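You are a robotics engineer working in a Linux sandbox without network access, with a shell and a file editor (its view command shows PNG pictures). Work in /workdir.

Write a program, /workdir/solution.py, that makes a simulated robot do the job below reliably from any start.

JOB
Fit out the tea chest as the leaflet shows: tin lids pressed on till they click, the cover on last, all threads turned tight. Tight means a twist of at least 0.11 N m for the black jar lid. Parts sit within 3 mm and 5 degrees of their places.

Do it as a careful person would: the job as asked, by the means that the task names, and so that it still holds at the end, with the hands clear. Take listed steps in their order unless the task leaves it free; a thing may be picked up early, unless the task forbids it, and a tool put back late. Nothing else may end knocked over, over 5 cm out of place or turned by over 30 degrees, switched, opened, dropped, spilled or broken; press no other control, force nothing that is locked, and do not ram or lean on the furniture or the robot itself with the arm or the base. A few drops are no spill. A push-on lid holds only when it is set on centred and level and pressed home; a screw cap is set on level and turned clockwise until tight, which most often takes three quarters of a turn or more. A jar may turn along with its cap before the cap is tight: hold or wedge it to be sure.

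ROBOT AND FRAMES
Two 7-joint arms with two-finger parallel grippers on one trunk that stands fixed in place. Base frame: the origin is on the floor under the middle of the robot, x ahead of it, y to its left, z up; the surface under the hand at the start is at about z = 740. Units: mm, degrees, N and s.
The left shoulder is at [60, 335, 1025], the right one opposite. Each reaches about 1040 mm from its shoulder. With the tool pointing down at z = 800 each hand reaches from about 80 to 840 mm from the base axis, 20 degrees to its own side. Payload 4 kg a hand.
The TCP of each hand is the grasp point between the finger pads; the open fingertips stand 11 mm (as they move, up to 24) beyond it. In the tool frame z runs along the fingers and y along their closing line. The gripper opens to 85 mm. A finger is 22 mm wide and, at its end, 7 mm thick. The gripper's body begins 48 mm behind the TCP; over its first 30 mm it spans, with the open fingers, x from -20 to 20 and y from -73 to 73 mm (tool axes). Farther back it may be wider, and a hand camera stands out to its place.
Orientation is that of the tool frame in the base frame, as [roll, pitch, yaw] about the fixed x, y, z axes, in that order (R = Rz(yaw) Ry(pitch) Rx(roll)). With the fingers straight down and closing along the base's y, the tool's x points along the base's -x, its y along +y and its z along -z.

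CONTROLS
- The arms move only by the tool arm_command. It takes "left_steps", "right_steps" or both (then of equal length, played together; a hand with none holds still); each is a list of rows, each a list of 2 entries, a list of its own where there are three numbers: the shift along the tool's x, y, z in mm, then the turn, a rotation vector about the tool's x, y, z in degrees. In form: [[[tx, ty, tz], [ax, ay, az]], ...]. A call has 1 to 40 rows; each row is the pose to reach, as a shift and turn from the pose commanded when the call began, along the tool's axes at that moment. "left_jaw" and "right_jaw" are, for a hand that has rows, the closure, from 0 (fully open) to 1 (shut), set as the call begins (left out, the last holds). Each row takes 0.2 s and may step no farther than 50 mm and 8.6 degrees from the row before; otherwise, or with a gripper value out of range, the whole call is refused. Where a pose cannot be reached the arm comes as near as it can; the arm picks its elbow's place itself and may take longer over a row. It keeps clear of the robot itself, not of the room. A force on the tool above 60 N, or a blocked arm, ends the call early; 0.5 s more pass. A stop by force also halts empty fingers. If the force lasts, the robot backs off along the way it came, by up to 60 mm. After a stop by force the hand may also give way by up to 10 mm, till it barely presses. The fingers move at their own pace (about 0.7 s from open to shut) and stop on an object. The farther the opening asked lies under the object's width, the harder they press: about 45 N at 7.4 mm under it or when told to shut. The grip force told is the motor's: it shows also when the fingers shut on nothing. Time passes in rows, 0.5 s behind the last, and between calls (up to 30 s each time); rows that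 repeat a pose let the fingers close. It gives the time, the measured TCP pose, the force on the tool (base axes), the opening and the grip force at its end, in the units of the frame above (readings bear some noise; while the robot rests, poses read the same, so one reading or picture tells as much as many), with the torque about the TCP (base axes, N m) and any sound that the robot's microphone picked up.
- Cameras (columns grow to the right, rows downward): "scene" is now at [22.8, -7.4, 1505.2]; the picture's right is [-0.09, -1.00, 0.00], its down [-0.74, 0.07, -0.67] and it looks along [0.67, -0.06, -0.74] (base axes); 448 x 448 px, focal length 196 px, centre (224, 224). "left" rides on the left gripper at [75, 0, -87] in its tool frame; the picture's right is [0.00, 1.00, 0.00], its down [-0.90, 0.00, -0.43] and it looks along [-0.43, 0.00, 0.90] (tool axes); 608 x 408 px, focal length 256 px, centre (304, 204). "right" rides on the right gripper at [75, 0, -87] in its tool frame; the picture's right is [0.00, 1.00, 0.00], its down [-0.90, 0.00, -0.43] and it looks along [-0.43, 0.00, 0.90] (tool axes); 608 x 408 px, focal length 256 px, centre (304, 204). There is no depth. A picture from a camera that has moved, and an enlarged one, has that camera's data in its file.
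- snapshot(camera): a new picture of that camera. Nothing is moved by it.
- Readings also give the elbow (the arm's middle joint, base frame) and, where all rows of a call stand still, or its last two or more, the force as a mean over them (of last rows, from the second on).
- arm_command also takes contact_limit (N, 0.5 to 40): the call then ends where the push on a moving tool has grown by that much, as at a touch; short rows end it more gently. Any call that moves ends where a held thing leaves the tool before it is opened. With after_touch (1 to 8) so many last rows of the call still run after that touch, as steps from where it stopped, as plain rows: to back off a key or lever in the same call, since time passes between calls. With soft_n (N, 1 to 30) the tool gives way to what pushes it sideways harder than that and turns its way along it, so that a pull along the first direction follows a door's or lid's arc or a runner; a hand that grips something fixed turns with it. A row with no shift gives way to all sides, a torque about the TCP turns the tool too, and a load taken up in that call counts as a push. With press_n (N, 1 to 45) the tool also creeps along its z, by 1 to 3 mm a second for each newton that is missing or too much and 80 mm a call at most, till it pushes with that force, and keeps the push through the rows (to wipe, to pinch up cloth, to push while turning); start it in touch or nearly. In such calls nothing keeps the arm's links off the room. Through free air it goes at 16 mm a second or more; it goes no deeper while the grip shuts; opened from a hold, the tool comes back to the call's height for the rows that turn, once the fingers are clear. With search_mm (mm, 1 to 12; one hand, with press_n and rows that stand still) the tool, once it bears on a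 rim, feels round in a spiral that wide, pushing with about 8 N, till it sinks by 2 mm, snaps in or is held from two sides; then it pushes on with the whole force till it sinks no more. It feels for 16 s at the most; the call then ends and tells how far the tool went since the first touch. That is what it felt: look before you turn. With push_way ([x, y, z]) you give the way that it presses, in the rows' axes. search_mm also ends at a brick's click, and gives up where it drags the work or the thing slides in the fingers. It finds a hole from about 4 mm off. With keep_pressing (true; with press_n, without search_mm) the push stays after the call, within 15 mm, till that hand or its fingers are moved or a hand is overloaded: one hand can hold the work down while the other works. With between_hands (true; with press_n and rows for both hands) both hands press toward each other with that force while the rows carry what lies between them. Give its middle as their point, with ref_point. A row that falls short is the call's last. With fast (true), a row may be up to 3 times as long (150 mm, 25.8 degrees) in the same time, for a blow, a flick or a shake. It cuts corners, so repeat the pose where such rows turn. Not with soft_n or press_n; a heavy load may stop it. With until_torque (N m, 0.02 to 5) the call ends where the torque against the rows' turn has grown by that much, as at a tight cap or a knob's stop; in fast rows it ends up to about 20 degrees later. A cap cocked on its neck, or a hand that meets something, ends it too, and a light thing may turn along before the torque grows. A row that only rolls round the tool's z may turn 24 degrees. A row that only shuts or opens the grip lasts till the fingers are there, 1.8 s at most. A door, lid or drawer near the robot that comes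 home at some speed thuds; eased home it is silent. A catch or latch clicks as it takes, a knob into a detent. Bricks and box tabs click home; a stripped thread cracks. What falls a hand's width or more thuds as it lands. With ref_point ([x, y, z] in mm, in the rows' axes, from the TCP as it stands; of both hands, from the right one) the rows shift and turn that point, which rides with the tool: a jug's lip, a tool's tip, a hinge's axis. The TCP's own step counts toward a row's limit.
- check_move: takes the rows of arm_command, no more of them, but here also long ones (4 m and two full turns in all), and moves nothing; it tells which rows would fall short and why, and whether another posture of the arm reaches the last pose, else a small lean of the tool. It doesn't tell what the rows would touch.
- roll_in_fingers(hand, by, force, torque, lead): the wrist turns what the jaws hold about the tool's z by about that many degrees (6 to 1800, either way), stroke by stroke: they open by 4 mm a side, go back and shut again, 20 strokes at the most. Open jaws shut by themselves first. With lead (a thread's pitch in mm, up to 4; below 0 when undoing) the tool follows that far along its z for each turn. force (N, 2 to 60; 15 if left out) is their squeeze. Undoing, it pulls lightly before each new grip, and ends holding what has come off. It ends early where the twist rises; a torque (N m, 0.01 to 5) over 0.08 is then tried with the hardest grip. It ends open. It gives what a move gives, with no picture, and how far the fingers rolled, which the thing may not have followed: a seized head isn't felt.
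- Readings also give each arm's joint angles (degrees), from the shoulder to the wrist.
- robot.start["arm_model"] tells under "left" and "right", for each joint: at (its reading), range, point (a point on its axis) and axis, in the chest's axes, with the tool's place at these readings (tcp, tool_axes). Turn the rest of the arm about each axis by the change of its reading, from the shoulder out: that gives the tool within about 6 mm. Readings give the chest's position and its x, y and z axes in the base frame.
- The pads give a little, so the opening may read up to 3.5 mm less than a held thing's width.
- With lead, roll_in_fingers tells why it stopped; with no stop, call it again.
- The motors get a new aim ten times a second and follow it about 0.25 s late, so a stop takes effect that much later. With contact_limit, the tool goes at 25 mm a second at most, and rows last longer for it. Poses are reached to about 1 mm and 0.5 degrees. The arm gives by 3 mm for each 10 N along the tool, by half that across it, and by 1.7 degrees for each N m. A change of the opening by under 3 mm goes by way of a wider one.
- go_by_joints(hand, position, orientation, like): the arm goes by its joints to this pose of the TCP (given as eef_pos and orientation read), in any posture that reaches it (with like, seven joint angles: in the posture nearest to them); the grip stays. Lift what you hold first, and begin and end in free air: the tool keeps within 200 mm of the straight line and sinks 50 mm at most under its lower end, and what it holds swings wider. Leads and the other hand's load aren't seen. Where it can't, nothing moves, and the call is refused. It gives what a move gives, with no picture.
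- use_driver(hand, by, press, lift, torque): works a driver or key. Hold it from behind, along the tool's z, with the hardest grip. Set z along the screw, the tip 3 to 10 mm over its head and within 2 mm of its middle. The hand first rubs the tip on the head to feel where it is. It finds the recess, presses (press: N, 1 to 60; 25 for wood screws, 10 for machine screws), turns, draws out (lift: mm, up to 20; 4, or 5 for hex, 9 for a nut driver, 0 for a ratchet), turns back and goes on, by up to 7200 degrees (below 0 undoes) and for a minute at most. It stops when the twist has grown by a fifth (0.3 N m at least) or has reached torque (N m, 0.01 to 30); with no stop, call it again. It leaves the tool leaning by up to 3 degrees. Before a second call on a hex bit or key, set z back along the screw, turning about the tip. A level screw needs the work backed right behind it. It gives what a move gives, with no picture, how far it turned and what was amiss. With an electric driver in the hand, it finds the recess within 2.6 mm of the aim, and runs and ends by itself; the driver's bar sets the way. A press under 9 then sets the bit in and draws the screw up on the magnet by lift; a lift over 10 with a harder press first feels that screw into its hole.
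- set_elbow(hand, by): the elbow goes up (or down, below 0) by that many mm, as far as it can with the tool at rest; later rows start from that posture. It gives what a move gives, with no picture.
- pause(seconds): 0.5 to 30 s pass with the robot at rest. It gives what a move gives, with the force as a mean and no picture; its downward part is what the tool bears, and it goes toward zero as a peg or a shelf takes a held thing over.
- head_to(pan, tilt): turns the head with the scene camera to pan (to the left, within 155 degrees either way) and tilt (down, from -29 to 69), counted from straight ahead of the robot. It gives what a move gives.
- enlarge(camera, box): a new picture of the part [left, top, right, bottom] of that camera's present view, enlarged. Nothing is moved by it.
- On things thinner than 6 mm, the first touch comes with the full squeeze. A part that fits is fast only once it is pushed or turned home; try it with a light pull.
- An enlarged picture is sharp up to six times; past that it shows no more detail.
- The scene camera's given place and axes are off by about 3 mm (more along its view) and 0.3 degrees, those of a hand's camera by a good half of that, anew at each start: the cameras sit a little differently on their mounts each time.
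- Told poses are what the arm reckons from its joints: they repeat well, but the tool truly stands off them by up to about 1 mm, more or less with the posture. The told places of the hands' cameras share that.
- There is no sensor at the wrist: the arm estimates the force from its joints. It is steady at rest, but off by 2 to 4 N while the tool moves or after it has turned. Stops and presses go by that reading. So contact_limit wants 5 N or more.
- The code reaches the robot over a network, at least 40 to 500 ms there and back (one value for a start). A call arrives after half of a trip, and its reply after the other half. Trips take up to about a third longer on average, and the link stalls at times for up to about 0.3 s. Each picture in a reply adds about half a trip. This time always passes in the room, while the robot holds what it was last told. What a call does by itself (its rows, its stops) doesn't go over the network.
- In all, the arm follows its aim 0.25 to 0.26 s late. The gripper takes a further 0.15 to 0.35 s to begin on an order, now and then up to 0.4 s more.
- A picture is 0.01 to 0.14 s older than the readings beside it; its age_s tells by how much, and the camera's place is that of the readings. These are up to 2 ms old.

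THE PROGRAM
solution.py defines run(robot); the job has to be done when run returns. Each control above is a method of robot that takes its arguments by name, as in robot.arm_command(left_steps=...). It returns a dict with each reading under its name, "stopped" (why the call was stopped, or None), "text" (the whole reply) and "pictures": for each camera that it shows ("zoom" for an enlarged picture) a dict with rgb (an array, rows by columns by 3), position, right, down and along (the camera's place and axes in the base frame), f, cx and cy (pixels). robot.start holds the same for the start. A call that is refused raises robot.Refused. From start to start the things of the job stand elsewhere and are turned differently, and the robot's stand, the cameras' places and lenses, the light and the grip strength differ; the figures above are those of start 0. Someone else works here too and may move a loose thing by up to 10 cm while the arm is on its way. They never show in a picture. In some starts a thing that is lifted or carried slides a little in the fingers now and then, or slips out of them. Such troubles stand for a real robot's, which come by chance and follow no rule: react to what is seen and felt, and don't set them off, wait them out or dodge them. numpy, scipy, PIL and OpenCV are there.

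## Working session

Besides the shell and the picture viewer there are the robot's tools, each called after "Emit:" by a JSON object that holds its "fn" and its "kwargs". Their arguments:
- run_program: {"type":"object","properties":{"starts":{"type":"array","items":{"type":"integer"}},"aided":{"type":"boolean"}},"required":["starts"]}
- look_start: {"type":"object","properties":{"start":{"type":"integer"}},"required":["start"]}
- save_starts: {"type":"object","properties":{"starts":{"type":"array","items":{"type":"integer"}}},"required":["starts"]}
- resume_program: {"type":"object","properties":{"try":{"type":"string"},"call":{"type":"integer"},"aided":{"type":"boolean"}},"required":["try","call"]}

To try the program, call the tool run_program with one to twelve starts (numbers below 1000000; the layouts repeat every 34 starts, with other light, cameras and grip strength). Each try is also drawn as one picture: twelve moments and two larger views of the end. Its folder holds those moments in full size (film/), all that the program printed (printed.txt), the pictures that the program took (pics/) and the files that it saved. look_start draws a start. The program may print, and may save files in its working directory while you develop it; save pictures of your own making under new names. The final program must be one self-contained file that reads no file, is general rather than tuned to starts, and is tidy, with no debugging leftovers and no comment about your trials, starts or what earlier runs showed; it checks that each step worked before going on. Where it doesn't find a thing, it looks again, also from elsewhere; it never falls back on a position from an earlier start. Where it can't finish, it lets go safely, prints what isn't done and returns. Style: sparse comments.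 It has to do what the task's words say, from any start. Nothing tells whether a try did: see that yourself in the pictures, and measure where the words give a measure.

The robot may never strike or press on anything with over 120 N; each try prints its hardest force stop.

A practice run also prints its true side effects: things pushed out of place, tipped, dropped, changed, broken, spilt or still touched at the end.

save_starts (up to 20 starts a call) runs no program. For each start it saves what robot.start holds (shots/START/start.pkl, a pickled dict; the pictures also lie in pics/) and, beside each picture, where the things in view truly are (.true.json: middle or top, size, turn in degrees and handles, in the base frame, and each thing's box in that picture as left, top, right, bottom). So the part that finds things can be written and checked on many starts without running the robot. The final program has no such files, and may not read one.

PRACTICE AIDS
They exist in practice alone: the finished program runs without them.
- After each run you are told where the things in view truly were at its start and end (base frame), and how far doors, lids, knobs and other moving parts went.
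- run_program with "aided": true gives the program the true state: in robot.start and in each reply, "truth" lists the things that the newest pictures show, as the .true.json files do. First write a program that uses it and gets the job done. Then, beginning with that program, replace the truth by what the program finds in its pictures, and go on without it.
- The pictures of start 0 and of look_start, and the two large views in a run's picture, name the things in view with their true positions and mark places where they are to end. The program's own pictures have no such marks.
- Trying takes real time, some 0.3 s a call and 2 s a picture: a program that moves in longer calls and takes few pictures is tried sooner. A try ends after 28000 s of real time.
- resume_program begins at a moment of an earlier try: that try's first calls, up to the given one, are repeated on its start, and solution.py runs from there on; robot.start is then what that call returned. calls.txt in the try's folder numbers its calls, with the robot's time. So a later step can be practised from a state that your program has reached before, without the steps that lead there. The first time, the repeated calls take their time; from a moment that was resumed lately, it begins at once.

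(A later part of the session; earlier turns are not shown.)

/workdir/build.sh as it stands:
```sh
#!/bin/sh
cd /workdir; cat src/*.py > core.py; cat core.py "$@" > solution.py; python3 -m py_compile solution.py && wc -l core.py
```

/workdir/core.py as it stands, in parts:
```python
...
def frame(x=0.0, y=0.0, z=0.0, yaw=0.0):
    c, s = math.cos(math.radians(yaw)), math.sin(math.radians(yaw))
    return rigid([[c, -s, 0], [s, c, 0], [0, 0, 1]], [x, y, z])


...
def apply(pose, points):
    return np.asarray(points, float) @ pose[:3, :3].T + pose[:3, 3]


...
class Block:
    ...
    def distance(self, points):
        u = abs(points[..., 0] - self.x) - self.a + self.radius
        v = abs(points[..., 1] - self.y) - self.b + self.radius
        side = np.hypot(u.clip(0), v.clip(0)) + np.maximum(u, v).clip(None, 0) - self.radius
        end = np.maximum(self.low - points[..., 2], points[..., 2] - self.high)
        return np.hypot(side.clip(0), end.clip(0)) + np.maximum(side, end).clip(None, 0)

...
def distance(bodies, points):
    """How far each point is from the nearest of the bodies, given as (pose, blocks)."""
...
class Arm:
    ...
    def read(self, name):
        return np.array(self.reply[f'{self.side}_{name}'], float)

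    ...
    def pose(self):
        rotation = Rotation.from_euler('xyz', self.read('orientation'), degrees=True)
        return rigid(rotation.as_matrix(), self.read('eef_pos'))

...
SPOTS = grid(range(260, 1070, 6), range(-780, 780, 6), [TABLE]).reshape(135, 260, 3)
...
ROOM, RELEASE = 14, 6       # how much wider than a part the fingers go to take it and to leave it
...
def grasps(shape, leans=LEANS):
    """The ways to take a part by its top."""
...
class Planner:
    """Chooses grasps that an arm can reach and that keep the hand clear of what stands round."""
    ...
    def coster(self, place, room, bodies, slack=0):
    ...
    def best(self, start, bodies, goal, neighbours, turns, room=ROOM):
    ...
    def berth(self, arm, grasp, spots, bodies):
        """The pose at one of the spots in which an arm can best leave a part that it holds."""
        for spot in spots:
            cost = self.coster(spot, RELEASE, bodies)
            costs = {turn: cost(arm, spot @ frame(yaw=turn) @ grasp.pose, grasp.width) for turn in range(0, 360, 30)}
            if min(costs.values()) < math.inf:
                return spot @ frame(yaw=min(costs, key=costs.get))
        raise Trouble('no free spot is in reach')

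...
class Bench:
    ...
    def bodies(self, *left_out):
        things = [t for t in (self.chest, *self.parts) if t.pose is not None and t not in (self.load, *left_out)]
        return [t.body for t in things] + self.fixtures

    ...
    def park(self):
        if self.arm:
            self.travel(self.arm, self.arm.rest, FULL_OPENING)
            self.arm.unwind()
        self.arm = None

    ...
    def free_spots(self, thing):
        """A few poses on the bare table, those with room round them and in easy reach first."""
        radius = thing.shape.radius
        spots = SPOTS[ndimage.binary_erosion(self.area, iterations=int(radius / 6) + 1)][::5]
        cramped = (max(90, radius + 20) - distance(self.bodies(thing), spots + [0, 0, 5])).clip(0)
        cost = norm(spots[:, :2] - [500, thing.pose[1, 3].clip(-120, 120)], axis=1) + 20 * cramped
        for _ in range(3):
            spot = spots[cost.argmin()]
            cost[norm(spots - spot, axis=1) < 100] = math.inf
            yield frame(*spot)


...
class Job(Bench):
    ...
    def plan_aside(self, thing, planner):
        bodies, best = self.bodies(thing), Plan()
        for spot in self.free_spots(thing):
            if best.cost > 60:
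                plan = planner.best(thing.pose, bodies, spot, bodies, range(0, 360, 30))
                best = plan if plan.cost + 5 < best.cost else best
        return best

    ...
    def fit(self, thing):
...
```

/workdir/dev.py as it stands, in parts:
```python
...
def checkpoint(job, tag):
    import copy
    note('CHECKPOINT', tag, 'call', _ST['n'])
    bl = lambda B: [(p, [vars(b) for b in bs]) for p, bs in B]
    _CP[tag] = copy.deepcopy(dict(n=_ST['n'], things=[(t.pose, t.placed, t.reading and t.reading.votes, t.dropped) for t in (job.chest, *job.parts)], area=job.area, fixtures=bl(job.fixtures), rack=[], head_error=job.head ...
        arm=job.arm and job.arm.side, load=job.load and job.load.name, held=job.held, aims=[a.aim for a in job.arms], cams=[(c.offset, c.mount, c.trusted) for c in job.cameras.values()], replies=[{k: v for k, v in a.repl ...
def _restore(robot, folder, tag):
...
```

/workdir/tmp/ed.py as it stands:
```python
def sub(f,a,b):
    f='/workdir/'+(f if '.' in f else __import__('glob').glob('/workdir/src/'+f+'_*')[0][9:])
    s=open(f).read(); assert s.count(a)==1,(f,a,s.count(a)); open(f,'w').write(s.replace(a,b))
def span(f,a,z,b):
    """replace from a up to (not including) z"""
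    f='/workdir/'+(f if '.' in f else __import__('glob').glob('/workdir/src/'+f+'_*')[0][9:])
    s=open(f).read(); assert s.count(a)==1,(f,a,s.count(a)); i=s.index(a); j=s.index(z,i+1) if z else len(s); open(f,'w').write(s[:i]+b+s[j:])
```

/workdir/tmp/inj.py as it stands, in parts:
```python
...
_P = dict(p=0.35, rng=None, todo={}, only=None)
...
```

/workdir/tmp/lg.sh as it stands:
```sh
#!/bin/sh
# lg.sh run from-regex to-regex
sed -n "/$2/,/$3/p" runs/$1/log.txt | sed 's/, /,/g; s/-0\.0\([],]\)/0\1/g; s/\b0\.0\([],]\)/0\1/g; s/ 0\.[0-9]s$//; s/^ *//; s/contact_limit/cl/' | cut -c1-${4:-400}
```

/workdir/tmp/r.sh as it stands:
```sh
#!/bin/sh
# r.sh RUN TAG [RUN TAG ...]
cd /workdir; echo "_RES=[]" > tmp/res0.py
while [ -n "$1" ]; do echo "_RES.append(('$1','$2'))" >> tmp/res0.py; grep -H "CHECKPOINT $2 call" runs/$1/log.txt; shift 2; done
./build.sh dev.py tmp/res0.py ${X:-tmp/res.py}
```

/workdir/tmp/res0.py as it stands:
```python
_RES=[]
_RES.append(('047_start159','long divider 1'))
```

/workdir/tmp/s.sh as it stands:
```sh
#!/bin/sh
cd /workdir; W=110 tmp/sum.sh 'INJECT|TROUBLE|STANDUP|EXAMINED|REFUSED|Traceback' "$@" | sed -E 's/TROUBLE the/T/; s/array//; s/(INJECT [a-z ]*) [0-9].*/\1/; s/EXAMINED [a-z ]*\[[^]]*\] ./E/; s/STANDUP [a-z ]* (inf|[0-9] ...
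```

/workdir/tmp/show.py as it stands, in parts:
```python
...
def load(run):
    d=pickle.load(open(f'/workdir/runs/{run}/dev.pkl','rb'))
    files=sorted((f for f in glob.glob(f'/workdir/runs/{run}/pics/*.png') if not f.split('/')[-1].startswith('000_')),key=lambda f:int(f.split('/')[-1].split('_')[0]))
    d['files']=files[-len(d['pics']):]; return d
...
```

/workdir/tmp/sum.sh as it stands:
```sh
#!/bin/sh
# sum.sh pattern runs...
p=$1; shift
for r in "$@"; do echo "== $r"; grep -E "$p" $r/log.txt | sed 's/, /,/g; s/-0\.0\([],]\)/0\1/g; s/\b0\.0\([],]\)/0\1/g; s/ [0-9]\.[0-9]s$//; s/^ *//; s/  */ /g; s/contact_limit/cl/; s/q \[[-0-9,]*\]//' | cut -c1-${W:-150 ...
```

```bash
cd /workdir && cat > tmp/res3.py <<'E'
def _which(robot):
    def miss(r):
        d = _pk.load(open(f'/workdir/runs/{r[0]}/dev.pkl', 'rb')); rep = d['calls'][d['cp'][r[1]]['n'] - 1][2]
        return sum(norm(np.subtract(rep[k], robot.start[k])) for k in ('left_eef_pos', 'right_eef_pos'))
    return min(_RES, key=miss)
def _run(robot):
    run, tag = _which(robot)
    job = _restore(robot, run, tag); t = job.by[tag.rstrip(' 0123456789')]
    if tag[-1].isdigit(): t.pose = None
    _ST['limit'] = 5
    for t in job.parts[:3]:
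        if not t.placed: checkpoint(job, t.name); job.fit(t)
    job.park()
E
X=tmp/res3.py tmp/r.sh 047_start159 'long divider 1'; cat tmp/inj.py tmp/p.py; tmp/lg.sh 047_start155 'CHECKPOINT strainer 1' 'CHECKPOINT strainer 4' 150 | grep -v "^fit.* strainer d \[0,0,0,0,0,0\]" | awk '/STANDUP/{p=1} /CHECKPOINT/{p=0} p' | cut -c1-150
```

```text
runs/047_start159/log.txt:CHECKPOINT long divider 1 call 24
1964 core.py

# ---- test harness: opens the fingers during some carries, to practise the recovery
_P = dict(p=0.35, rng=None, todo={}, only=None)
_play = Arm.play
def _inj(self, poses, opening=None, **o):
    job = _ST['job']; t = job.load
    if _P['rng'] is None: _P['rng'] = np.random.default_rng(int(abs(self.robot.start['left_eef_pos'][0]) * 10) + _P.get('seed', 0))
    rng = _P['rng']
    if t is None or self is not job.arm or opening is not None or 'contact_limit' in o or len(poses) < 7: return _play(self, poses, opening, **o)
    if t.name not in _P['todo']:
        p = _P['p'] if _P['only'] is None else float(t.name in _P['only'])
        _P['todo'][t.name] = (0 if rng.random() < .25 else 1) if rng.random() < p else -1
    _P['todo'][t.name] -= 1
    if _P['todo'][t.name] != -1: return _play(self, poses, opening, **o)
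    k = max(1, int(len(poses) * rng.uniform(.3, 1)) - 2)
    note('INJECT', t.name, k, len(poses), poses[k][:3, 3].round())
    _play(self, poses[:k]); _play(self, poses[k:k + 3], job.width + 6); _play(self, [self.aim], job.width - 10)
    return False
Arm.play = _inj
_P.update(p=0.25,seed=1)
STANDUP strainer inf 0.5 23.1
PLAN strainer 0.5 left 0
#249 t532.6 l  38 {'jaw': 0.36} [597.1,460.2,864.7] F [-1.0,0.2,-2.4] w 54.4 0.1 q [-21,78,17,60,91]
fit91 p114 strainer d [0.79,0.37,-0.4,0,0,0] at [597.2,459.6,784.7] -95.4 share 0.78 n 100 
#251 t534.6 l  4  [597.2,459.8,834.7] F [-0.7,-0.8,-0.9] w 54.4 0.0 q [-20,79,17,56,90]
#252 t538.0 l  13 {'cl': 8} [596.8,459.6,781.2] F [0.7,1.0,0.7] w 54.4 0.1 q [-19,82,19,50,89]
fit92 p115 strainer d [-0.34,-0.55,1.14,0,0,0] at [596.6,459.8,786.2] -95.4 share 0.68 n 100 
#254 t540.0 l  1 {'jaw': 0.65} [596.9,459.7,781.5] F [0.3,1.4,0.9] w 39.6 17.8 q [-19,82,19,50,89]
fit93 p116 strainer d [0.26,0.71,1.5,0,0,0] at [597.3,460.0,786.6] -95.4 share 0.62 n 76 
#256 t542.9 l  8  [597.0,459.6,869.3] F [-0.1,1.0,-2.0] w 39.6 17.5 q [-21,77,17,61,91]
fit94 p117 strainer HELD d [0.63,0.17,-0.39,0.01,0.79,-0.01] at [597.5,460.6,873.6] 2.8 share 0.81 n 77 
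fit95 p117 strainer HELD d [0.61,0.17,-0.39,0.01,0.84,-0.01] at [597.5,460.7,873.6] 3.3 share 0.80 n 80 
#258 t546.8 l  13  [480.5,229.7,989.5] F [1.2,1.3,-1.6] w 39.6 17.5 q [-21,92,8,67,44]
#259 t554.0 l  32  [480.8,229.5,989.5] F [0.6,0,-1.6] w 39.6 17.7 q [1,92,0,67,-53]
#260 t557.6 l go_by_joints 0 {'position': [498.8606073803754,51.93525023161658,969.6493719793863],'orientation': [-89.90931688214398,0.208716759326475
TROUBLE the left arm did not get through (stopped (left hand): the held thing left the tool; the commanded pose is now the measured one)
#261 t559.0 l  1 {'jaw': 0.52} [405.7,154.4,934.0] F [1.1,0.2,-0.1] w 40.4 0.2 q [6,87,-6,81,-96]
#262 t560.0 l  1  [405.7,154.4,933.9] F [1.2,0,-0.2] w 40.4 0.1 q [6,87,-6,81,-96]
STANDUP strainer 57.0 11.5 22.5
PLAN strainer 57.0 left 51
#280 t606.8 l  23 {'jaw': 0.26} [292.4,276.1,865.0] F [0,-0.6,-1.4] w 62.8 0.1 q [-64,134,5,36,35]
fit97 p131 strainer d [0.09,-0.25,-3.55,0,0,0.12] at [323.7,232.1,756.1] 39.2 share 0.80 n 221 
#282 t609.0 l  4  [293.9,279.1,834.6] F [-0.1,-0.5,-0.4] w 62.8 0.0 q [-59,133,8,32,36]
#283 t612.3 l  13 {'cl': 8} [294.1,279.9,781.8] F [-0.7,-0.3,-0.1] w 62.8 0.1 q [-50,133,13,26,39]
fit98 p132 strainer d [0.05,-0.58,-0.89,0,0,-0.39] at [326.1,234.9,758.7] 38.8 share 0.78 n 244 
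#285 t614.0 l  2  [296.1,279.8,782.2] F [-1.6,0.5,0.1] w 62.8 0.1 q [-51,133,13,26,39]
#286 t615.4 l  1 {'jaw': 0.54} [295.6,279.7,782.7] F [-1.8,0.2,2.7] w 46.4 13.7 q [-51,132,13,27,39]
fit99 p133 strainer d [-4.29,-1.93,-1.37,0,0,1.89] at [324.5,231.6,758.3] 40.7 share 0.71 n 219 
#288 t617.4 l  8  [296.4,279.5,798.6] F [-0.3,0.6,0.4] w 38.8 0.1 q [-53,133,12,28,38] stopped in row 4 (left hand): the held thing left the tool; the
TROUBLE the left arm did not get through (stopped in row 4 (left hand): the held thing left the tool; the commanded pose is now the measured one)
#289 t618.8 l  1 {'jaw': 0.43} [296.3,279.5,798.6] F [-0.6,0.2,0.1] w 48.8 0.1 q [-53,133,12,28,38]
#290 t620.9 l  7  [296.2,279.2,864.8] F [-1.1,1.2,-1.3] w 48.8 0.1 q [-63,133,4,37,36]
STANDUP strainer 46.2 8.1 21.4
PLAN strainer 46.2 right 40
#311 t676.2 r  20 {'jaw': 0.26} [301.4,93.2,865.4] F [-0.1,4.9,-5.3] w 63.2 0.1 q [-14,128,105,34,47]
fit101 p147 strainer d [-0.7,-0.76,-2.34,0,0,-0.4] at [342.7,124.8,757.3] 0.0 share 0.96 n 244 
#313 t678.4 r  4  [296.1,88.9,834.8] F [-1.4,6.8,-3.6] w 63.2 0.0 q [-15,129,112,38,38]
#314 t681.7 r  13 {'cl': 8} [296.5,89.2,783.1] F [-0.4,0.1,1.3] w 63.2 0.0 q [-16,130,122,45,27]
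fit102 p148 strainer d [3.8,2.87,-1.91,0,0,0.53] at [342.5,124.6,757.8] 0.6 share 1.00 n 216 
#316 t683.8 r  1 {'jaw': 0.54} [296.5,89.3,783.5] F [0.2,0.4,1.0] w 39.2 0.0 q [-16,130,122,45,27]
TROUBLE the strainer is not in the fingers
#317 t685.1 r  1 {'jaw': 0.42} [296.5,89.2,783.4] F [-0.1,0.3,0.9] w 49.2 0.1 q [-16,130,122,45,27]
#318 t687.5 r  8  [295.8,89.2,865.0] F [-1.9,0.3,1.1] w 49.2 0.1 q [-14,128,104,35,47]
```

Emit:
{"fn": "resume_program", "kwargs": {"try": "047_start159", "call": 24}}

```text
start 159: the program ran to its end; ended at 703 s after 248 calls; force stops 0; side effects: chest long is still touched; picture: runs/048_start159/film.png
truly, at the start (base frame, mm): tea chest middle [616.0, -4.0, 764.0], turned -90.0 degrees; long divider middle [650.0, 242.0, 767.0], turned -98.0 degrees; short divider middle [608.0, 248.0, 767.0], turned -98.0 degrees; short divider middle [566.0, 253.0, 767.0], turned -98.0 degrees; green tea tin middle [651.0, -551.0, 770.0], turned -124.0 degrees; red tea tin middle [395.0, -65.0, 770.0], turned -115.0 degrees; blue tea tin middle [743.0, -70.0, 770.0], turned -152.0 degrees; yellow tea tin middle [445.0, 50.0, 770.0], turned 69.0 degrees; honey jar middle [729.0, -288.0, 770.0], turned -173.0 degrees; drip cup middle [646.0, 427.0, 765.0], turned 64.0 degrees; strainer basket middle [463.0, 388.0, 762.0], turned 56.0 degrees; chest cover middle [812.0, 215.0, 774.0], turned 116.0 degrees; green tin lid middle [728.0, -168.0, 747.0], turned -121.0 degrees; red tin lid middle [384.0, -189.0, 747.0], turned 7.0 degrees; blue tin lid middle [614.0, -296.0, 747.0], turned 27.0 degrees; yellow tin lid middle [428.0, -406.0, 747.0], turned -60.0 degrees
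truly, at the end (base frame, mm): tea chest middle [616.0, -4.0, 764.0], turned -90.0 degrees; long divider middle [501.0, 0.0, 944.0], turned 30.0 degrees; short divider middle [440.0, 174.0, 759.0], turned -90.0 degrees; short divider middle [567.0, 253.0, 767.0], turned -97.0 degrees; green tea tin middle [651.0, -551.0, 770.0], turned -124.0 degrees; red tea tin middle [395.0, -65.0, 770.0], turned -115.0 degrees; blue tea tin middle [743.0, -70.0, 770.0], turned -152.0 degrees; yellow tea tin middle [445.0, 50.0, 770.0], turned 69.0 degrees; honey jar middle [729.0, -288.0, 770.0], turned -173.0 degrees; drip cup middle [646.0, 427.0, 765.0], turned 64.0 degrees; strainer basket middle [463.0, 388.0, 762.0], turned 56.0 degrees; chest cover middle [812.0, 215.0, 774.0], turned 116.0 degrees; green tin lid middle [728.0, -168.0, 747.0], turned -121.0 degrees; red tin lid middle [384.0, -189.0, 747.0], turned 7.0 degrees; blue tin lid middle [614.0, -296.0, 747.0], turned 27.0 degrees; yellow tin lid middle [428.0, -406.0, 747.0], turned -60.0 degrees
Trouble with the long divider: no free spot is in reach.
Trouble with the long divider: no free spot is in reach.
Trouble with the long divider: no free spot is in reach.
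Trouble with the long divider: no free spot is in reach.
Trouble with the long divider: no free spot is in reach.
 _ST['troubles'] > _ST.get('limit', 99): raise RuntimeError('too many troubles')
                                               ^^^^^^^^^^^^^^^^^^^^^^^^^^^^^^^^^^^^^^^
RuntimeError: too many troubles
```

```bash
cd /workdir; diff -r src tmp/src_v4; grep -E "EXAMINED|MAKEROOM|STANDUP|PLAN|TROUBLE" runs/048_start159/log.txt | head -24; ls runs/048_start159/film
```

```text
diff -r src/h_job.py tmp/src_v4/h_job.py
70c70
<                 if t is not thing and t.pose is not None and t.stands}
---
>                 if t is not thing and t.pose is not None and t.stands and not t.shape.foot}
237c237
<             touched = arm.lower(thing.entry + (10 - thing.play if thing.fixing else 13), 8, 3)
---
>             touched = arm.lower(thing.entry + 10 - thing.play, 8, 3)
EXAMINED long divider [635. 235.] 4 0.79 561 (array([635.5, 244. , 761.7]), 89)
STANDUP long divider inf inf inf
MAKEROOM left short divider
PLAN left short divider 22.3 left 0
EXAMINED long divider [654. 241.] 4 0.76 734 (array([635.4, 243.9, 762.2]), 91)
STANDUP long divider inf 30.1 26.4
PLAN long divider 30.1 left 1
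TROUBLE no free spot is in reach
EXAMINED long divider [620. 237.] 4 0.71 734 (array([634.3, 243.9, 762.2]), 91)
STANDUP long divider inf 30.3 26.4
PLAN long divider 30.3 left 1
TROUBLE no free spot is in reach
EXAMINED long divider [621. 240.] 4 0.75 734 (array([636. , 245.4, 761.6]), 89)
STANDUP long divider inf 51.7 26.4
PLAN long divider 51.7 left 1
TROUBLE no free spot is in reach
EXAMINED long divider [621. 241.] 4 0.78 734 (array([636.1, 246.2, 761.8]), 89)
STANDUP long divider inf 51.5 26.4
PLAN long divider 51.5 left 1
TROUBLE no free spot is in reach
EXAMINED long divider [633. 237.] 4 0.75 734 (array([635.6, 246.9, 761.3]), 88)
STANDUP long divider inf 61.3 15.3
PLAN long divider 61.3 left 30
TROUBLE no free spot is in reach
00_0s.png
01_34s.png
02_52s.png
03_110s.png
04_141s.png
05_192s.png
06_229s.png
07_312s.png
08_385s.png
09_457s.png
10_576s.png
11_703s.png
```

```bash
cd /workdir && cat > tmp/fs.py <<'E'
import sys, os; os.chdir('/workdir/tmp')
exec(open('/workdir/core.py').read()+open('/workdir/dev.py').read())
class R: Refused=KeyError
job=_restore(R(), sys.argv[1], sys.argv[2]); t=job.parts[0]
print([(p.name, p.pose is not None and p.pose[:2,3].round().tolist()) for p in job.parts[:3]], t.shape.radius, SPOTS[job.area].min(0), SPOTS[job.area].max(0))
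job.load=t
pl=Planner(job.arms,t.shape)
for s in islice(job.free_spots(t),12):
    c=pl.coster(s,RELEASE,job.bodies())
    print(s[:2,3], distance(job.bodies(t), s[:3,3]+[0,0,5]).round(), [[round(min(c(a,s@frame(yaw=y)@g.pose,g.width) for y in range(0,360,30)),1) for g in list(grasps(t.shape,(0,25)))[::2]] for a in job.arms])
E
python3 tmp/fs.py 048_start159 'long divider 1'
```

```text
[('long divider', [653.0, 241.0]), ('left short divider', [440.0, 174.0]), ('right short divider', [568.0, 254.0])] 92.0869154657707 [ 266. -630.  740.] [992. 630. 740.]
[530. 504.] 113.0 [[np.float64(0.6), np.float64(0.6)], [inf, inf]]
[362. 486.] 121.0 [[np.float64(3.0), np.float64(2.6)], [inf, inf]]
[362. 306.] 103.0 [[np.float64(4.5), np.float64(3.8)], [inf, np.float64(2.5)]]
```

View /workdir/runs/048_start159/film/06_229s.png

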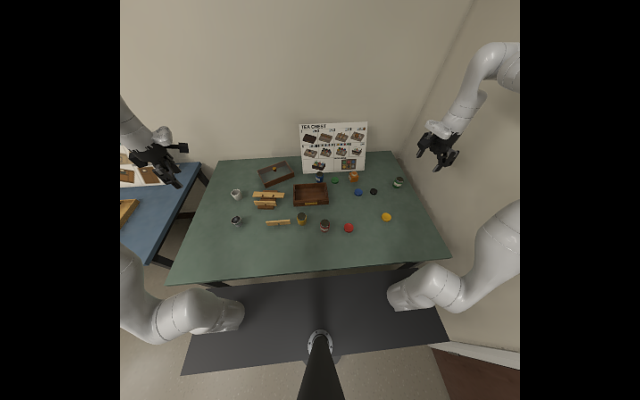

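```bash
cd /workdir/tmp && python3 - <<'E'
from ed import *
sub('g','''        """A few poses on the bare table, those with room round them and in easy reach first."""
        radius = thing.shape.radius
''','''        """Poses on the bare table and the turns in which a thing fits there; roomy ones in easy reach first."""
        radius, bodies = thing.shape.radius, self.bodies(thing)
''')
sub('g',"distance(self.bodies(thing), spots + [0, 0, 5])","distance(bodies, spots + [0, 0, 5])")
sub('g','''        for _ in range(3):
            spot = spots[cost.argmin()]
            cost[norm(spots - spot, axis=1) < 100] = math.inf
            yield frame(*spot)
''','''        while cost.min() < math.inf:
            spot = spots[cost.argmin()]
            cost[norm(spots - spot, axis=1) < 100] = math.inf
            turns = [turn for turn in range(0, 360, 30)
                     if distance(bodies, apply(frame(*spot, turn), thing.shape.skin)).min() > 18]
            if turns:
                yield frame(*spot), turns
''')
sub('f','''        for spot in spots:
            cost = self.coster(spot, RELEASE, bodies)
            costs = {turn: cost(arm, spot @ frame(yaw=turn) @ grasp.pose, grasp.width) for turn in range(0, 360, 30)}
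''','''        for spot, turns in spots:
            cost = self.coster(spot, RELEASE, bodies)
            costs = {turn: cost(arm, spot @ frame(yaw=turn) @ grasp.pose, grasp.width) for turn in turns}
''')
sub('h','''        for spot in self.free_spots(thing):
            if best.cost > 60:
                plan = planner.best(thing.pose, bodies, spot, bodies, range(0, 360, 30))
''','''        for spot, turns in islice(self.free_spots(thing), 5):
            if best.cost > 60:
                plan = planner.best(thing.pose, bodies, spot, bodies, turns)
''')
E
cd .. && grep -n free_spots src/*.py dev.py && X=tmp/res3.py tmp/r.sh 047_start159 'long divider 1' && sed -i 's/^for s in islice/for s,T in islice/; s/for y in range(0,360,30)),1)/for y in T)+0.,1).__float__()/; s/print(s\[:2,3\],/print(s[:2,3],len(T),/' tmp/fs.py && python3 tmp/fs.py 048_start159 'long divider 1'
```

```text
src/g_bench.py:211:    def free_spots(self, thing):
src/h_job.py:56:        for spot, turns in islice(self.free_spots(thing), 5):
src/h_job.py:106:        onward = Planner(self.arms, thing.shape).berth(taker, grasp, self.free_spots(thing), self.bodies())
runs/047_start159/log.txt:CHECKPOINT long divider 1 call 24
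1967 core.py
[('long divider', [653.0, 241.0]), ('left short divider', [440.0, 174.0]), ('right short divider', [568.0, 254.0])] 92.0869154657707 [ 266. -630.  740.] [992. 630. 740.]
[530. 504.] 10 113.0 [[0.6, 0.6], [inf, inf]]
[362. 486.] 12 121.0 [[3.0, 2.6], [inf, inf]]
[362. 306.] 10 103.0 [[4.5, 3.8], [inf, 2.5]]
[782. 444.] 12 113.0 [[inf, 0.6], [inf, inf]]
[884. 450.] 12 128.0 [[inf, 4.9], [inf, inf]]
[ 512. -204.] 8 103.0 [[13.2, 0.6], [0.5, 0.6]]
[722. 534.] 10 107.0 [[5.4, 0.7], [inf, inf]]
[ 512. -534.] 12 116.0 [[inf, inf], [0.5, 0.5]]
[ 362. -534.] 12 119.0 [[inf, inf], [2.0, 1.9]]
[ 788. -510.] 12 117.0 [[inf, inf], [inf, 0.7]]
[ 890. -504.] 12 112.0 [[inf, inf], [inf, inf]]
[ 476. -300.] 10 91.0 [[inf, 1.7], [0.5, 0.5]]
```

Emit:
{"fn": "resume_program", "kwargs": {"try": "047_start159", "call": 24}}

```text
start 159: the program ran to its end; ended at 452 s after 157 calls; force stops 0; side effects: none; picture: runs/049_start159/film.png
truly, at the start (base frame, mm): tea chest middle [616.0, -4.0, 764.0], turned -90.0 degrees; long divider middle [650.0, 242.0, 767.0], turned -98.0 degrees; short divider middle [608.0, 248.0, 767.0], turned -98.0 degrees; short divider middle [566.0, 253.0, 767.0], turned -98.0 degrees; green tea tin middle [651.0, -551.0, 770.0], turned -124.0 degrees; red tea tin middle [395.0, -65.0, 770.0], turned -115.0 degrees; blue tea tin middle [743.0, -70.0, 770.0], turned -152.0 degrees; yellow tea tin middle [445.0, 50.0, 770.0], turned 69.0 degrees; honey jar middle [729.0, -288.0, 770.0], turned -173.0 degrees; drip cup middle [646.0, 427.0, 765.0], turned 64.0 degrees; strainer basket middle [463.0, 388.0, 762.0], turned 56.0 degrees; chest cover middle [812.0, 215.0, 774.0], turned 116.0 degrees; green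 tin lid middle [728.0, -168.0, 747.0], turned -121.0 degrees; red tin lid middle [384.0, -189.0, 747.0], turned 7.0 degrees; blue tin lid middle [614.0, -296.0, 747.0], turned 27.0 degrees; yellow tin lid middle [428.0, -406.0, 747.0], turned -60.0 degrees
truly, at the end (base frame, mm): tea chest middle [616.0, -4.0, 764.0], turned -90.0 degrees; long divider middle [616.0, -4.0, 769.0], turned 90.0 degrees; short divider middle [616.0, 27.0, 769.0], turned 0.0 degrees; short divider middle [616.0, -36.0, 769.0], turned 180.0 degrees; green tea tin middle [651.0, -551.0, 770.0], turned -124.0 degrees; red tea tin middle [395.0, -65.0, 770.0], turned -115.0 degrees; blue tea tin middle [743.0, -70.0, 770.0], turned -152.0 degrees; yellow tea tin middle [445.0, 50.0, 770.0], turned 69.0 degrees; honey jar middle [729.0, -288.0, 770.0], turned -173.0 degrees; drip cup middle [646.0, 427.0, 765.0], turned 64.0 degrees; strainer basket middle [463.0, 388.0, 762.0], turned 56.0 degrees; chest cover middle [812.0, 215.0, 774.0], turned 116.0 degrees; green tin lid middle [728.0, -168.0, 747.0], turned -121.0 degrees; red tin lid middle [384.0, -189.0, 747.0], turned 7.0 degrees; blue tin lid middle [614.0, -296.0, 747.0], turned 27.0 degrees; yellow tin lid middle [428.0, -406.0, 747.0], turned -60.0 degrees
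```

```bash
cd /workdir && cat > tmp/su.py <<'E'
import sys,re,collections,glob
c=collections.defaultdict(list)
for d in sorted(glob.glob('runs/*/log.txt')):
    if int(d[5:8])<int(sys.argv[1]): continue
    L=[l for l in open(d) if l.startswith(('STANDUP','TROUBLE','EXAMINED','CHECKPOINT','INJECT','PLAN','MAKEROOM'))]
    for i,l in enumerate(L):
        if l.startswith('STANDUP'):
            w=l.split(); p,f=float(w[-3]),float(w[-2]); n=w[-4] if w[-4]!='divider' else w[-5]
            if w[-5]=='jar': n='cap'
            tilt=re.search(r', (\d+)\)$',L[i-1].strip()); tilt=int(tilt[1]) if tilt else -1
            how='none' if p==f==float('inf') else 'relay' if p>f+70 else 'one'
            nx=next((x for x in L[i+1:] if not x.startswith('PLAN')),'')
            t=re.search(r', (\d+)\)$',nx.strip())
            out='ok' if nx.startswith('EXAMINED') and t and t[1]=='0' else 'inj' if nx.startswith('INJECT') else 'left' if 'left the tool' in nx else 'fell' if nx.startswith('EXAM') else ' '.join(nx.split()[-4:])[:22]
            c[n,'flip' if tilt>150 else 'side',how].append(out)
for k in sorted(c): print(k,dict(collections.Counter(c[k])))
E
python3 tmp/su.py 25
```

```text
('cap', 'side', 'one') {'did not get through': 1, 'fell': 11, 'not in the fingers': 1, 'lid was not found': 1, 'askew in the fingers': 1}
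('cover', 'side', 'one') {'something over the cov': 4, 'did not get through': 1, 'ok': 1}
('cup', 'side', 'one') {'ok': 3, 'fell': 1}
('jar', 'side', 'none') {'for the honey jar': 7, 'MAKEROOM green tin': 1}
('jar', 'side', 'one') {'not in the fingers': 1, 'ok': 1}
('jar', 'side', 'relay') {'ok': 1}
('lid', 'flip', 'relay') {'fell': 3}
('lid', 'side', 'one') {'fell': 1}
('long', 'side', 'none') {'MAKEROOM cover': 1, 'for the long divider': 2, 'MAKEROOM left short di': 2}
('long', 'side', 'relay') {'askew in the fingers': 6, 'did not get through': 1, 'spot is in reach': 6, 'ok': 1}
('short', 'side', 'one') {'the right short divide': 3, 'fell': 5, 'ok': 1}
('short', 'side', 'relay') {'askew in the fingers': 3, 'not in the fingers': 4, 'fell': 3, 'did not get through': 2, 'from hand to hand': 1, 'ok': 1}
('strainer', 'flip', 'relay') {'left': 1}
('strainer', 'side', 'one') {'fell': 4, 'left': 1, 'not in the fingers': 1}
('tin', 'flip', 'relay') {'askew in the fingers': 1, 'fell': 1}
('tin', 'side', 'one') {'ok': 2}
('tin', 'side', 'relay') {'fell': 1}
```

```bash
cd /workdir && sed -i "s/t\[1\]=='0'/int(t[1])<12/" tmp/su.py && python3 tmp/su.py 20; grep -h -m2 EXAMINED runs/02[5-9]*/log.txt | head -3; for r in $(grep -l "STANDUP \(long\|left short\|right short\)" runs/0[3-4]*/log.txt); do C=420 tmp/s.sh $(dirname $r) | grep -i "divider\|==" ; done | grep -v "^== runs/04[789]_start159"
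```

```text
('cap', 'side', 'one') {'did not get through': 1, 'fell': 7, 'ok': 4, 'not in the fingers': 1, 'lid was not found': 1, 'askew in the fingers': 1}
('cover', 'side', 'one') {'something over the cov': 4, 'did not get through': 1, 'ok': 1}
('cup', 'side', 'one') {'ok': 4}
('jar', 'side', 'none') {'for the honey jar': 7, 'MAKEROOM green tin': 1}
('jar', 'side', 'one') {'not in the fingers': 1, 'ok': 1}
('jar', 'side', 'relay') {'ok': 1}
('lid', 'flip', 'relay') {'has slid too far': 2, 'lid 4 call 647': 1, 'lid 5 call 683': 1, 'lid 6 call 719': 1, 'lid 7 call 755': 1, 'way there; nothing mov': 1, 'ok': 4}
('lid', 'side', 'one') {'ok': 1}
('long', 'side', 'none') {'MAKEROOM cover': 1, 'for the long divider': 2, 'MAKEROOM left short di': 2}
('long', 'side', 'one') {'ok': 1}
('long', 'side', 'relay') {'askew in the fingers': 6, 'did not get through': 1, 'spot is in reach': 6, 'ok': 1}
('short', 'side', 'one') {'the right short divide': 3, 'ok': 6}
('short', 'side', 'relay') {'askew in the fingers': 3, 'not in the fingers': 4, 'ok': 4, 'did not get through': 2, 'from hand to hand': 1}
('strainer', 'flip', 'relay') {'has slid too far': 6, 'strainer 5 call 319': 1, 'ok': 1, 'left': 1}
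('strainer', 'side', 'one') {'ok': 5, 'left': 1, 'not in the fingers': 1}
('tin', 'flip', 'relay') {'askew in the fingers': 1, 'ok': 1}
('tin', 'side', 'one') {'ok': 5, 'did not get through': 7, 'fell': 1, 'askew in the fingers': 2}
('tin', 'side', 'relay') {'tin 2 call 633': 1, 'tin 3 call 669': 1, 'tin 4 call 705': 1, 'tin 5 call 741': 1, 'tin 6 call 777': 1, 'tin 7 call 813': 1, 'way there; nothing mov': 1, 'ok': 1, 'fell': 1}
EXAMINED black jar lid [500. -36.] 4 0.68 234 (array([486.6, -38.1, 793.1]), 38)
EXAMINED black jar lid [500. -36.] 4 0.67 236 (array([485.8, -39.9, 793.8]), 31)
EXAMINED honey jar [700. 192.] 0 0.0 0 False
== runs/030_start51 | T long divider sits askew in the fingers | E 0 0 False | E 0 0 False | E 0 0 False | E 0 0 False | T left short divider does not go home | E 0 0 False | E 0.64 575 [687,235,767],4 | TROUBLE no grasp serves for the left short divider | E 0 0 False | E 0.74 566 [689 ,236,767],2 | TROUBLE no grasp serves for the left short divider | E 0.78 576 [608, 15,787],3 | U 15 13 50.9 | E 0 678 [440,-76,758],
== runs/035_start85
INJECT right short divider | E 0 431 [570,172,754],84 | U 34 26.4 | T right arm did not get through | E 0.74 529 [569 ,172,753],82 | U 54 26.4 | E 0.83 678 [459,244,758],1
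== runs/035_start86
INJECT left short divider | E 0.64 588 [586,206,762],75 | U 34 27.7 | T left short divider did not go from hand to hand | E 0 588 [584,209,760],92 | U 40 27.8 | E 0.74 678 [390,138,758],2
== runs/035_start87
INJECT right short divider | E 0.75 498 [629 ,141,743],87 | U 36 26.4 | T left arm did not get through | E 0.78 498 [426,-92,743],87 | U 21 26.4 | E 0.79 656 [ 494,-102, 759],0 | T honey jar was not found | T honey jar was not found | E 0.91 729 [787,-45 ,769],1
```

```bash
cd /workdir && sed -i "s/0 if rng.random() < .25 else 1/0 if rng.random() < _P.get('lift', .25) else 1/" tmp/inj.py && cat > tmp/pd.py <<'E'
_P.update(only=['long divider','left short divider','right short divider'], lift=0.75, seed=3)
def _steps(self):
    for thing in self.parts[:3]:
        checkpoint(self, thing.name); self.fit(thing)
    self.park()
Job.steps = _steps
import builtins as _b
def print(*a, **k):
    if 'file' in k or not str(a[0]).startswith('Trouble'): _b.print(*(a if 'file' in k else a[:1]), **k)
E
./build.sh dev.py tmp/inj.py tmp/pd.py
```

```text
1967 core.py
```

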